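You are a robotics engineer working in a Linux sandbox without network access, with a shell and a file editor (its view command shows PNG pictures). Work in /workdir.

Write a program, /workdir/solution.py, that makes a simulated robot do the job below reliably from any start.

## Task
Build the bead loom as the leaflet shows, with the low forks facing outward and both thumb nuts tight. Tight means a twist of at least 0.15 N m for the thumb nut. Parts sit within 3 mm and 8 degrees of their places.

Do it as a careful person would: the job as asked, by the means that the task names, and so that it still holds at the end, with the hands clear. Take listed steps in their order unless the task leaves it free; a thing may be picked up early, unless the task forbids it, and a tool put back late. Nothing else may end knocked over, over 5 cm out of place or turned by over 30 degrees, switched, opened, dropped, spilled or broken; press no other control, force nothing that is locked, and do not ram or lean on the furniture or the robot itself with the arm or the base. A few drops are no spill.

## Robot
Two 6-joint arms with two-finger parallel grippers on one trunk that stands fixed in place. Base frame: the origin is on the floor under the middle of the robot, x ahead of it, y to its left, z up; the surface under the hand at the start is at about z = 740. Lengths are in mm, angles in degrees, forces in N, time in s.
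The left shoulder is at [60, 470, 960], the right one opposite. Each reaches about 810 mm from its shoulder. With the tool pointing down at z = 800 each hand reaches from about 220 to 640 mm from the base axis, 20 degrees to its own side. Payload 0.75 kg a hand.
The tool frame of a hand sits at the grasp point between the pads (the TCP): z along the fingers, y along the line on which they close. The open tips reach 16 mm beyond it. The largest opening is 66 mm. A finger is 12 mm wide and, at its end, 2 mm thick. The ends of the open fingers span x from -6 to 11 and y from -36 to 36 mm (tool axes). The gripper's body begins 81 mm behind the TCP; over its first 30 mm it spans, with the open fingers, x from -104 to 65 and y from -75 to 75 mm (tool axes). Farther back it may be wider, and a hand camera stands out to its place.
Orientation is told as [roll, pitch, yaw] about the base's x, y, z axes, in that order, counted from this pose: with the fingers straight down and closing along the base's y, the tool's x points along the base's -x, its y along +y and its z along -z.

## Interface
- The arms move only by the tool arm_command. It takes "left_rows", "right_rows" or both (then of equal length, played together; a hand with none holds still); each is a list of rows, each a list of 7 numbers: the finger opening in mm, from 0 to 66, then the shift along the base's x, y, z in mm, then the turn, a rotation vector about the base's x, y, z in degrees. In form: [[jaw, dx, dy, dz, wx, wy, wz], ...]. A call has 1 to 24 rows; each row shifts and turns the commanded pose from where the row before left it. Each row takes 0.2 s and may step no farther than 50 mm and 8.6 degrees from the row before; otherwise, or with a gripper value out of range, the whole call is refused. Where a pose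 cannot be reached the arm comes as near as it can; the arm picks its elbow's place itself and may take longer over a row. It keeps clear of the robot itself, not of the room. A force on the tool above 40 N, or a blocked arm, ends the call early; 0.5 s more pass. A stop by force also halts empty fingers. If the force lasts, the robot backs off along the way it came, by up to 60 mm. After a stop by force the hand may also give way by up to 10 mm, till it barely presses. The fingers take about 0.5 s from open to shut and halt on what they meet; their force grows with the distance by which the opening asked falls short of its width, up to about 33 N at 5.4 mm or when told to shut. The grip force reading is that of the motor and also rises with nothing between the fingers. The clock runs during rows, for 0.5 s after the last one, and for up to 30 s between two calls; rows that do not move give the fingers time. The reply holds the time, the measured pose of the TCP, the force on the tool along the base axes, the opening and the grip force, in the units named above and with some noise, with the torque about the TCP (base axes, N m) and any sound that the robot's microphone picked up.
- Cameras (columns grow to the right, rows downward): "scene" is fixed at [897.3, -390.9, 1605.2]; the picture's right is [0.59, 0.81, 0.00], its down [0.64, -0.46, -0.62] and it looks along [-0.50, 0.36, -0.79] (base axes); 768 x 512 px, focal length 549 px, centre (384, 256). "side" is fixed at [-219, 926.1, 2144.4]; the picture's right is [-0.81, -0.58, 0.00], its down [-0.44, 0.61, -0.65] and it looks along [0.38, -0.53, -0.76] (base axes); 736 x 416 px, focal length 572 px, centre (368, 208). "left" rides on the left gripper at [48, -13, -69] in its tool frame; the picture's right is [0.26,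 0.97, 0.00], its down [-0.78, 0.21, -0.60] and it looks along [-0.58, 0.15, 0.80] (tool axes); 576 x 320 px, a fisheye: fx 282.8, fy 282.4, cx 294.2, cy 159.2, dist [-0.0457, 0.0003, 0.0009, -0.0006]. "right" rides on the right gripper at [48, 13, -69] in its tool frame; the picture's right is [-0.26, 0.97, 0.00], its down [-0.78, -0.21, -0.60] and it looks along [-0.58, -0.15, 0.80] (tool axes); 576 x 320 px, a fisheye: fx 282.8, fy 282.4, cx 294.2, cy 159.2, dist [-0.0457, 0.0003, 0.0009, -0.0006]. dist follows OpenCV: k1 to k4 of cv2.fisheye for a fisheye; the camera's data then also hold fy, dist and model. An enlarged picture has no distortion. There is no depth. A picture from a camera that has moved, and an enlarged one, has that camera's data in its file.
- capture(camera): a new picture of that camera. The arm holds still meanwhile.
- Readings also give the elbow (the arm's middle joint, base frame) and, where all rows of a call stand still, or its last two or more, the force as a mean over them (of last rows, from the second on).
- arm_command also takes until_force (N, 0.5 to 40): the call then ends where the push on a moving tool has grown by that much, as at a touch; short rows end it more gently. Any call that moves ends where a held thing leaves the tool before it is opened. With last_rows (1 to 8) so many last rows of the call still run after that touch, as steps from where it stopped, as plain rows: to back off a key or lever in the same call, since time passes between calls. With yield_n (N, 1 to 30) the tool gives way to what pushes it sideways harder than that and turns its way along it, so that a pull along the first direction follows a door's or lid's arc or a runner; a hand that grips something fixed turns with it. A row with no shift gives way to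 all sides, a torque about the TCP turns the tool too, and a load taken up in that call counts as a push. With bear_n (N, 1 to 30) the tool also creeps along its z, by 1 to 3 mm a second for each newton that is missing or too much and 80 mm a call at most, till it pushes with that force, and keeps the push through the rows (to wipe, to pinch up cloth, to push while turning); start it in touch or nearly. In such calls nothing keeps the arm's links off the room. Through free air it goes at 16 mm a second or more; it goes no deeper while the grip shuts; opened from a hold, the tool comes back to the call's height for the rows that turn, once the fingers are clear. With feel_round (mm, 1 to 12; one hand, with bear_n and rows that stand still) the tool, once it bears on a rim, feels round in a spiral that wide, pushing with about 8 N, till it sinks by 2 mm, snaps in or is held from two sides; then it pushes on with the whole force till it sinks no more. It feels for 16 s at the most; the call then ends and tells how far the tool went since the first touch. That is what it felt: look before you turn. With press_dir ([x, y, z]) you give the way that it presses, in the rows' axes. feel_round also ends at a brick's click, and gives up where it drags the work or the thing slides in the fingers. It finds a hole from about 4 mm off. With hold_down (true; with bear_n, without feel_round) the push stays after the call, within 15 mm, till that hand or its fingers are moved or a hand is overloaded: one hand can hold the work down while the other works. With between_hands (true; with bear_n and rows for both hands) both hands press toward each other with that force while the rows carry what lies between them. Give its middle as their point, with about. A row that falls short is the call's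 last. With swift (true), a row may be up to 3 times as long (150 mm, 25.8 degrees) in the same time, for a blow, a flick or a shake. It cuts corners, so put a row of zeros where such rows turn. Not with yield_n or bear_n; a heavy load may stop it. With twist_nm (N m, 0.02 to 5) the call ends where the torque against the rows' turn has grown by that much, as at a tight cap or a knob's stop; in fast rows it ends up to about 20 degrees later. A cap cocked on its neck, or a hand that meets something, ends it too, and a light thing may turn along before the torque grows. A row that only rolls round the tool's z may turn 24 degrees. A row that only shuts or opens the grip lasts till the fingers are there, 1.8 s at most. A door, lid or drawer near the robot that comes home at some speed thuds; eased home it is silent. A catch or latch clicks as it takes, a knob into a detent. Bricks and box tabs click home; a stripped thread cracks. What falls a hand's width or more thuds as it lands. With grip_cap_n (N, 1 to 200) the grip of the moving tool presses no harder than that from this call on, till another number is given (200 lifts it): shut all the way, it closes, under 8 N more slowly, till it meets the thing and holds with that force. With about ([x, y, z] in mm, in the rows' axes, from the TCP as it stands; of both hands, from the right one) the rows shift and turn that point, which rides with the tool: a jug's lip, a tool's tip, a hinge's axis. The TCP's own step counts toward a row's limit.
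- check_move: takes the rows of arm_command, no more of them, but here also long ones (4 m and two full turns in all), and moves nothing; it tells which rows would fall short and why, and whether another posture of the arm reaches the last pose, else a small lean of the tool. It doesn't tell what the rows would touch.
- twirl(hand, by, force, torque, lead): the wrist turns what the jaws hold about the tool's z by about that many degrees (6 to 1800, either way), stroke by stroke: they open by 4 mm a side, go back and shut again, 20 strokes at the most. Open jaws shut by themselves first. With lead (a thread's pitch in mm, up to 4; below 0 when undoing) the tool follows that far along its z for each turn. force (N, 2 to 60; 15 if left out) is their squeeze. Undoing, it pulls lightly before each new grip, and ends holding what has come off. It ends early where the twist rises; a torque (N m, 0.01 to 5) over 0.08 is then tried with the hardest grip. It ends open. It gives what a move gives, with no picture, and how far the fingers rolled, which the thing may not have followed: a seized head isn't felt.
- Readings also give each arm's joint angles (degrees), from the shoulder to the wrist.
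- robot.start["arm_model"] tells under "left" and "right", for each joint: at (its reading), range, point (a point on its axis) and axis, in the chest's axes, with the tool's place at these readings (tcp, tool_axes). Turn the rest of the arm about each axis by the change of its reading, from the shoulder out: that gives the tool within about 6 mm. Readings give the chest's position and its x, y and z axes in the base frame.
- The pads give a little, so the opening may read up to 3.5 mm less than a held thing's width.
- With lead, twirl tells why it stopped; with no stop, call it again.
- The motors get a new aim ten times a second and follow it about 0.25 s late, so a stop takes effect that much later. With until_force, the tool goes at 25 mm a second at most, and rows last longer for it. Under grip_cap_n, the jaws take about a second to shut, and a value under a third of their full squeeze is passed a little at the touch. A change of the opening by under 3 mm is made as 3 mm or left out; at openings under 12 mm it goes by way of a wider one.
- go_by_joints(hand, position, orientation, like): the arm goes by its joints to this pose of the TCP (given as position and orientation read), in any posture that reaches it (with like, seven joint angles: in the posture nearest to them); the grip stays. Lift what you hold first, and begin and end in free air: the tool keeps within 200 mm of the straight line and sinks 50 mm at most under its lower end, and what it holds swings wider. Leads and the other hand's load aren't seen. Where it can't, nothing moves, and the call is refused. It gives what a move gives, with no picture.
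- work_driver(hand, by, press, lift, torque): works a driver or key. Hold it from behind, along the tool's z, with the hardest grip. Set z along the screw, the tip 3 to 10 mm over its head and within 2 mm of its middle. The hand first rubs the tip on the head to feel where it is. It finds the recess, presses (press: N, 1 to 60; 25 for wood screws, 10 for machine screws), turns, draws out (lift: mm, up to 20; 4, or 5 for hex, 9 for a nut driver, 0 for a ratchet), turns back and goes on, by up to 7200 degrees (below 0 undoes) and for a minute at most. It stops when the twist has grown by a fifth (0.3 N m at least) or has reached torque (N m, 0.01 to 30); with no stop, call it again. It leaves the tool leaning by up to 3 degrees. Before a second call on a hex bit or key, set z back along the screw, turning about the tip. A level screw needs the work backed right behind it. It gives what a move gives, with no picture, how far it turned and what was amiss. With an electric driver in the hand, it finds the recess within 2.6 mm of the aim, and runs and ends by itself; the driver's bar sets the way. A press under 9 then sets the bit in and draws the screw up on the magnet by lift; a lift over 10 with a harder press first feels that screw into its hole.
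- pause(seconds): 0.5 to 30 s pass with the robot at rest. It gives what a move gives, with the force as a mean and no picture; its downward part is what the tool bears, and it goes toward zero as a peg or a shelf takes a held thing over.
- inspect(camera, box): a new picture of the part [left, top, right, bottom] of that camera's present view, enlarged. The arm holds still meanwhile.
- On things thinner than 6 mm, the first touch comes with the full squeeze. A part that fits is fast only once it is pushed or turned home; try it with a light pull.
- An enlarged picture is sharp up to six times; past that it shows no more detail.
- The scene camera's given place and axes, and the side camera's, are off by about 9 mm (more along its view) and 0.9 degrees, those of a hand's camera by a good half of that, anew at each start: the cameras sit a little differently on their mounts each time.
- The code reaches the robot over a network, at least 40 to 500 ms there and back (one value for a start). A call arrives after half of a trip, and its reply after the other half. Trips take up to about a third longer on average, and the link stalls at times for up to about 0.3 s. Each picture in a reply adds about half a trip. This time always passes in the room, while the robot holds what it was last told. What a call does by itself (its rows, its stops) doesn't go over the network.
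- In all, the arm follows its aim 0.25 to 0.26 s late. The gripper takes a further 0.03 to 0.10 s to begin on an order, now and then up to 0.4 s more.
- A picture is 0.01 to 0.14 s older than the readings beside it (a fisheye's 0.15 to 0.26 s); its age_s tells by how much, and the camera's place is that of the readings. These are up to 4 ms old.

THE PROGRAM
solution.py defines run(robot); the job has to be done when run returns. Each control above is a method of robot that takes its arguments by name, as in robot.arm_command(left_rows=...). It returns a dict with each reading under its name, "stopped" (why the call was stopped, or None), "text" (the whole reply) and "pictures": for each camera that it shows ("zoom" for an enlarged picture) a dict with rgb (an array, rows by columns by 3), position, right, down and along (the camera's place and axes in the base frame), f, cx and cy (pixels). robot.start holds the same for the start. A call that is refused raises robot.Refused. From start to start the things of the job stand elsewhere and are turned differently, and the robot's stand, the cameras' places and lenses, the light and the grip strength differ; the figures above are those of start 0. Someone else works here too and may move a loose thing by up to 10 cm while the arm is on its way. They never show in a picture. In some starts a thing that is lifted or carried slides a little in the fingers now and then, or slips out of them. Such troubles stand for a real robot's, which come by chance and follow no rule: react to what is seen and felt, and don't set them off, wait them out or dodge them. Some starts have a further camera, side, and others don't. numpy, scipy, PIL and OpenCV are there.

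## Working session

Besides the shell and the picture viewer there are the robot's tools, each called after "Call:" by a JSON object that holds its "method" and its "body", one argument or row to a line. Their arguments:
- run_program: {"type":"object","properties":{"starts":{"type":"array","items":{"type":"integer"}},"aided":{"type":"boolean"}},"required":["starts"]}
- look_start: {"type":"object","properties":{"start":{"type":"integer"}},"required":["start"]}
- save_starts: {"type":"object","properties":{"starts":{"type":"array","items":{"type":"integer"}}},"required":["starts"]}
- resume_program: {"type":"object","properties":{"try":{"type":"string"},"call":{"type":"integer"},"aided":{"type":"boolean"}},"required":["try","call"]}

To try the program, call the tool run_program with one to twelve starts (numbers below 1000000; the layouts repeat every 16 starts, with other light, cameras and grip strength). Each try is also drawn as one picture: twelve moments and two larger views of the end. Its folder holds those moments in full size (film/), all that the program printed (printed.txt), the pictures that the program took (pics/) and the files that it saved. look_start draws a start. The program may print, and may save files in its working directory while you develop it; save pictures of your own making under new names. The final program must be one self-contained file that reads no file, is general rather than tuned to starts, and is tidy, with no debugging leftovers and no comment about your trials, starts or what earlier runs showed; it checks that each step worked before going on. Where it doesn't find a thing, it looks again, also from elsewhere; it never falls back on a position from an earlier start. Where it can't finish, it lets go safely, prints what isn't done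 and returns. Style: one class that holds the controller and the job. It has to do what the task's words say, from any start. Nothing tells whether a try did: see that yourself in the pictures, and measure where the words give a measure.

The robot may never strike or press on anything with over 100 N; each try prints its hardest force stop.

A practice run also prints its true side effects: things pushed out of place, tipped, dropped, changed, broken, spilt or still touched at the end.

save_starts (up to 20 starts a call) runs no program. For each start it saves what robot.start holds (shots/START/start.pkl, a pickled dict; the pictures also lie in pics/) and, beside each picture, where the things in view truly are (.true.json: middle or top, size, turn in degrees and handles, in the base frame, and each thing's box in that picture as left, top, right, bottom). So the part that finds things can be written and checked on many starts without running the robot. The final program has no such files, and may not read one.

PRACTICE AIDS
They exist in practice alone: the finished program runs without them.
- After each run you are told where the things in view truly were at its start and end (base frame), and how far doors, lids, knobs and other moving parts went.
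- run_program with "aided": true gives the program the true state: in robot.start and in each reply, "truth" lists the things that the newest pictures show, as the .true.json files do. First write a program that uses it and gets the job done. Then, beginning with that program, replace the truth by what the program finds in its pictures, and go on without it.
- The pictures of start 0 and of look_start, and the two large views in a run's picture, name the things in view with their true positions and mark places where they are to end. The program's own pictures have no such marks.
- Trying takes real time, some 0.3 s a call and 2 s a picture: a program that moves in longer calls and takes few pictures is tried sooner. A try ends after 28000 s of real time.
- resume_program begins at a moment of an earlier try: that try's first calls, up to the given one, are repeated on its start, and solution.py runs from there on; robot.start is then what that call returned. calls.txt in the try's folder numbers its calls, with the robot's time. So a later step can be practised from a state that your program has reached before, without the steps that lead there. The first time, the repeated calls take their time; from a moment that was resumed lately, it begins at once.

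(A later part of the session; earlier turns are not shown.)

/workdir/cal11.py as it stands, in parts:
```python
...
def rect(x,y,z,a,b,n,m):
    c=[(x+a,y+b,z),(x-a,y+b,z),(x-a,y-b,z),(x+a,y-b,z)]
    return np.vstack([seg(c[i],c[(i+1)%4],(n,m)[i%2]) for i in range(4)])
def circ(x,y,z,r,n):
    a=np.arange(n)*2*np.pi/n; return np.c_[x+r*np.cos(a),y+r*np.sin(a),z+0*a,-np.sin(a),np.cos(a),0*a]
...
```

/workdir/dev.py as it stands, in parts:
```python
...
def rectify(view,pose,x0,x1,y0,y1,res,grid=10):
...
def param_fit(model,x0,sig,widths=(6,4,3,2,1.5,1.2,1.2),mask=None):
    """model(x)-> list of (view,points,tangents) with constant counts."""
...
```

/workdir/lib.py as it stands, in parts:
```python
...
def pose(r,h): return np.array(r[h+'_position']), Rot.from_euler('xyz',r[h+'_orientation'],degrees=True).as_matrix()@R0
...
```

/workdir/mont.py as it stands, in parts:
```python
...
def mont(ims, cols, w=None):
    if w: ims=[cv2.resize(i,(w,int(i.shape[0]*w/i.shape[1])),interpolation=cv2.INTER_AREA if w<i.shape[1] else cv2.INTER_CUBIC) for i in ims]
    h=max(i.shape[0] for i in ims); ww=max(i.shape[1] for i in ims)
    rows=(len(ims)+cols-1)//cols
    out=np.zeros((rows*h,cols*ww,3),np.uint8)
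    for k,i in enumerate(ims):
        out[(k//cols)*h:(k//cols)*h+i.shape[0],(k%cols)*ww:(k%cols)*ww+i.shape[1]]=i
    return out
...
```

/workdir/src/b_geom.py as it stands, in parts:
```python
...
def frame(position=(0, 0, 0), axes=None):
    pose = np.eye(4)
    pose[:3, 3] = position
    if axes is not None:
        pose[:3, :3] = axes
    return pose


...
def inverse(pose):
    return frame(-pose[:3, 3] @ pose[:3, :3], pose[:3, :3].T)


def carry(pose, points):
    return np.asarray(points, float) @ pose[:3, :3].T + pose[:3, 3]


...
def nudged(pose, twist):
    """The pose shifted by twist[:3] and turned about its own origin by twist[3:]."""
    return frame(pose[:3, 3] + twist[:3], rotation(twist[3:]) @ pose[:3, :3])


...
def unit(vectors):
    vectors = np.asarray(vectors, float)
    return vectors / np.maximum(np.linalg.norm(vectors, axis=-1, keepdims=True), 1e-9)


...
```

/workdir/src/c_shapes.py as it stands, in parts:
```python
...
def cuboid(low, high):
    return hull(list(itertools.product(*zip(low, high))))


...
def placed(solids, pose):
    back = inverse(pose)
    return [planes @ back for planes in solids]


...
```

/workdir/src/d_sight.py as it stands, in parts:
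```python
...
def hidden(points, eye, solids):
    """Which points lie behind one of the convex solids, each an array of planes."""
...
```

View /workdir/v/a.png

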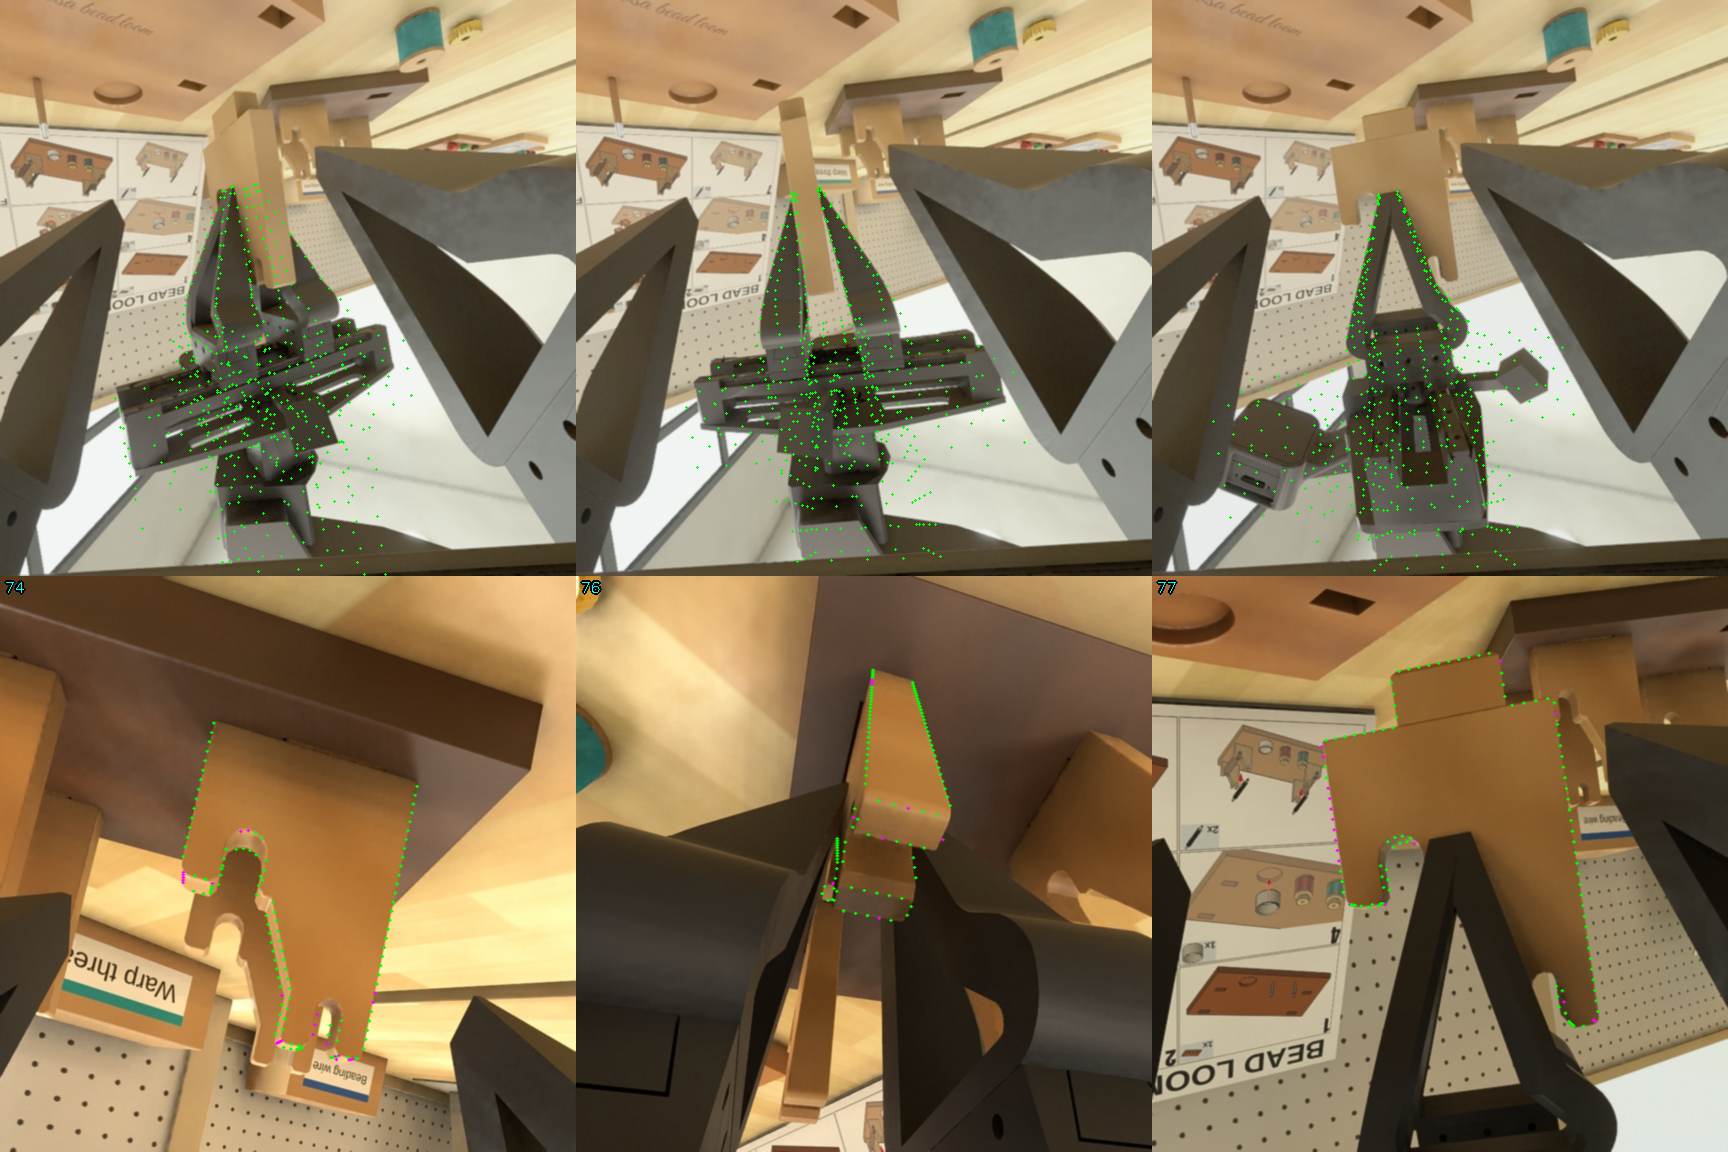

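View /workdir/v/b.png

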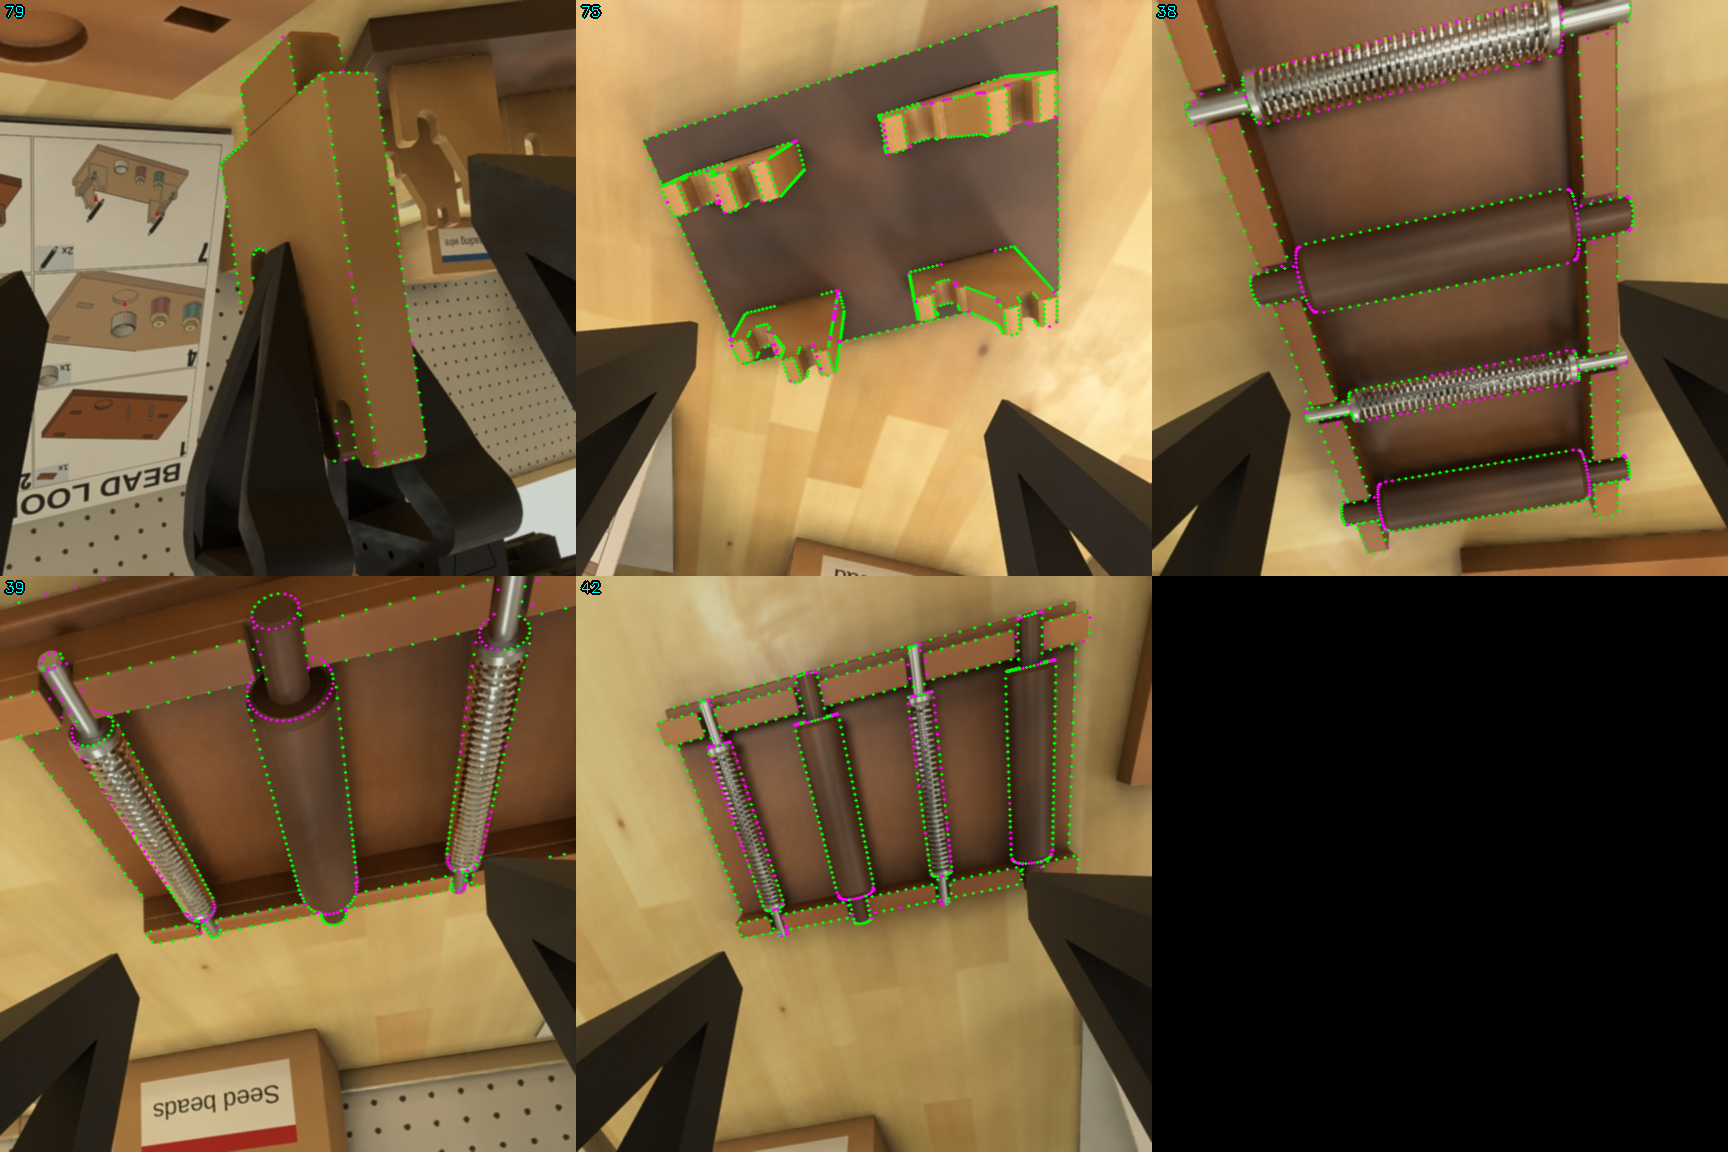

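```bash
cd /workdir; df -h . | tail -1; cat > t_base3.py <<'E'
from cal11 import *
from t_base2 import D
D=pickle.load(open('v/base11.pkl','rb')); D=[d for d in D if d['n'] in (7,10,15,21,51,53,57,61,63,65,67,69,73,27,29)]
def model(x):
    g=x[:6]; out=[]
    E0=[rect(0,0,18,160,95,30,20),rect(0,0,g[0],160,95,30,20),circ(66,-60,18,22.1,30),circ(66,-60,g[1],g[2],30),circ(-68,-62,g[3],g[4],10),circ(-2,-62,g[3],g[4],10)]+[rect(x_,y,18,13.25,6.25,8,4) for x_,y in MORTISES]
    for i,d in enumerate(D):
        T=nudged(d['f'].pose,x[6+6*i:12+6*i]); E=np.vstack(E0)
        out.append((d['v'],carry(T,E[:,:3]),E[:,3:]@T[:3,:3].T))
    return out
def mask(i,x,v,p):
    m=~hidden(p,v.pose[:3,3],D[i]['bl']); m[100:200]&=~hidden(p[100:200],v.pose[:3,3],placed([cuboid((-160,-95,1),(160,95,18))],D[i]['f'].pose)); 
    c=carry(inverse(D[i]['f'].pose),v.pose[:3,3]); a=np.arange(30)*2*np.pi/30; m[230:260]&=(np.c_[np.cos(a),np.sin(a)]@unit(c[:2]-[66,-60])<-.5); return m
x=param_fit(model,np.r_[0,14,22,67,2.3,0,np.zeros(6*len(D))],np.r_[2,2,.01,2,.3,1,[3]*6*len(D)],widths=(2,1.5,1.2,1.2),mask=mask); print(x[:5])
v=D[4]['v'];T=D[4]['f'].pose; print(carry(inverse(T),v.pose[:3,3]))
ims=[rectify(v,T@frame((0,95,0),np.array([[-1,0,0],[0,0,1],[0,1,0.]])),-60,60,-10,30,.1,5)]
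d=pickle.load(open('v/base11.pkl','rb'))[11]; v=d['v'];T=d['f'].pose; print(carry(inverse(T),v.pose[:3,3]))
cv2.imwrite('v/a.png',mont(ims,1))
E
python3 t_base3.py
```

```text
/dev/vda        252G  2.0G   80G   3% /
rms 0.2851313302783321 merit 0.5349923857701201
[-0.42 11.11 22.   65.39  1.78]
[-50.19 -25.44 248.99]
[-192.07  105.48  244.22]
```

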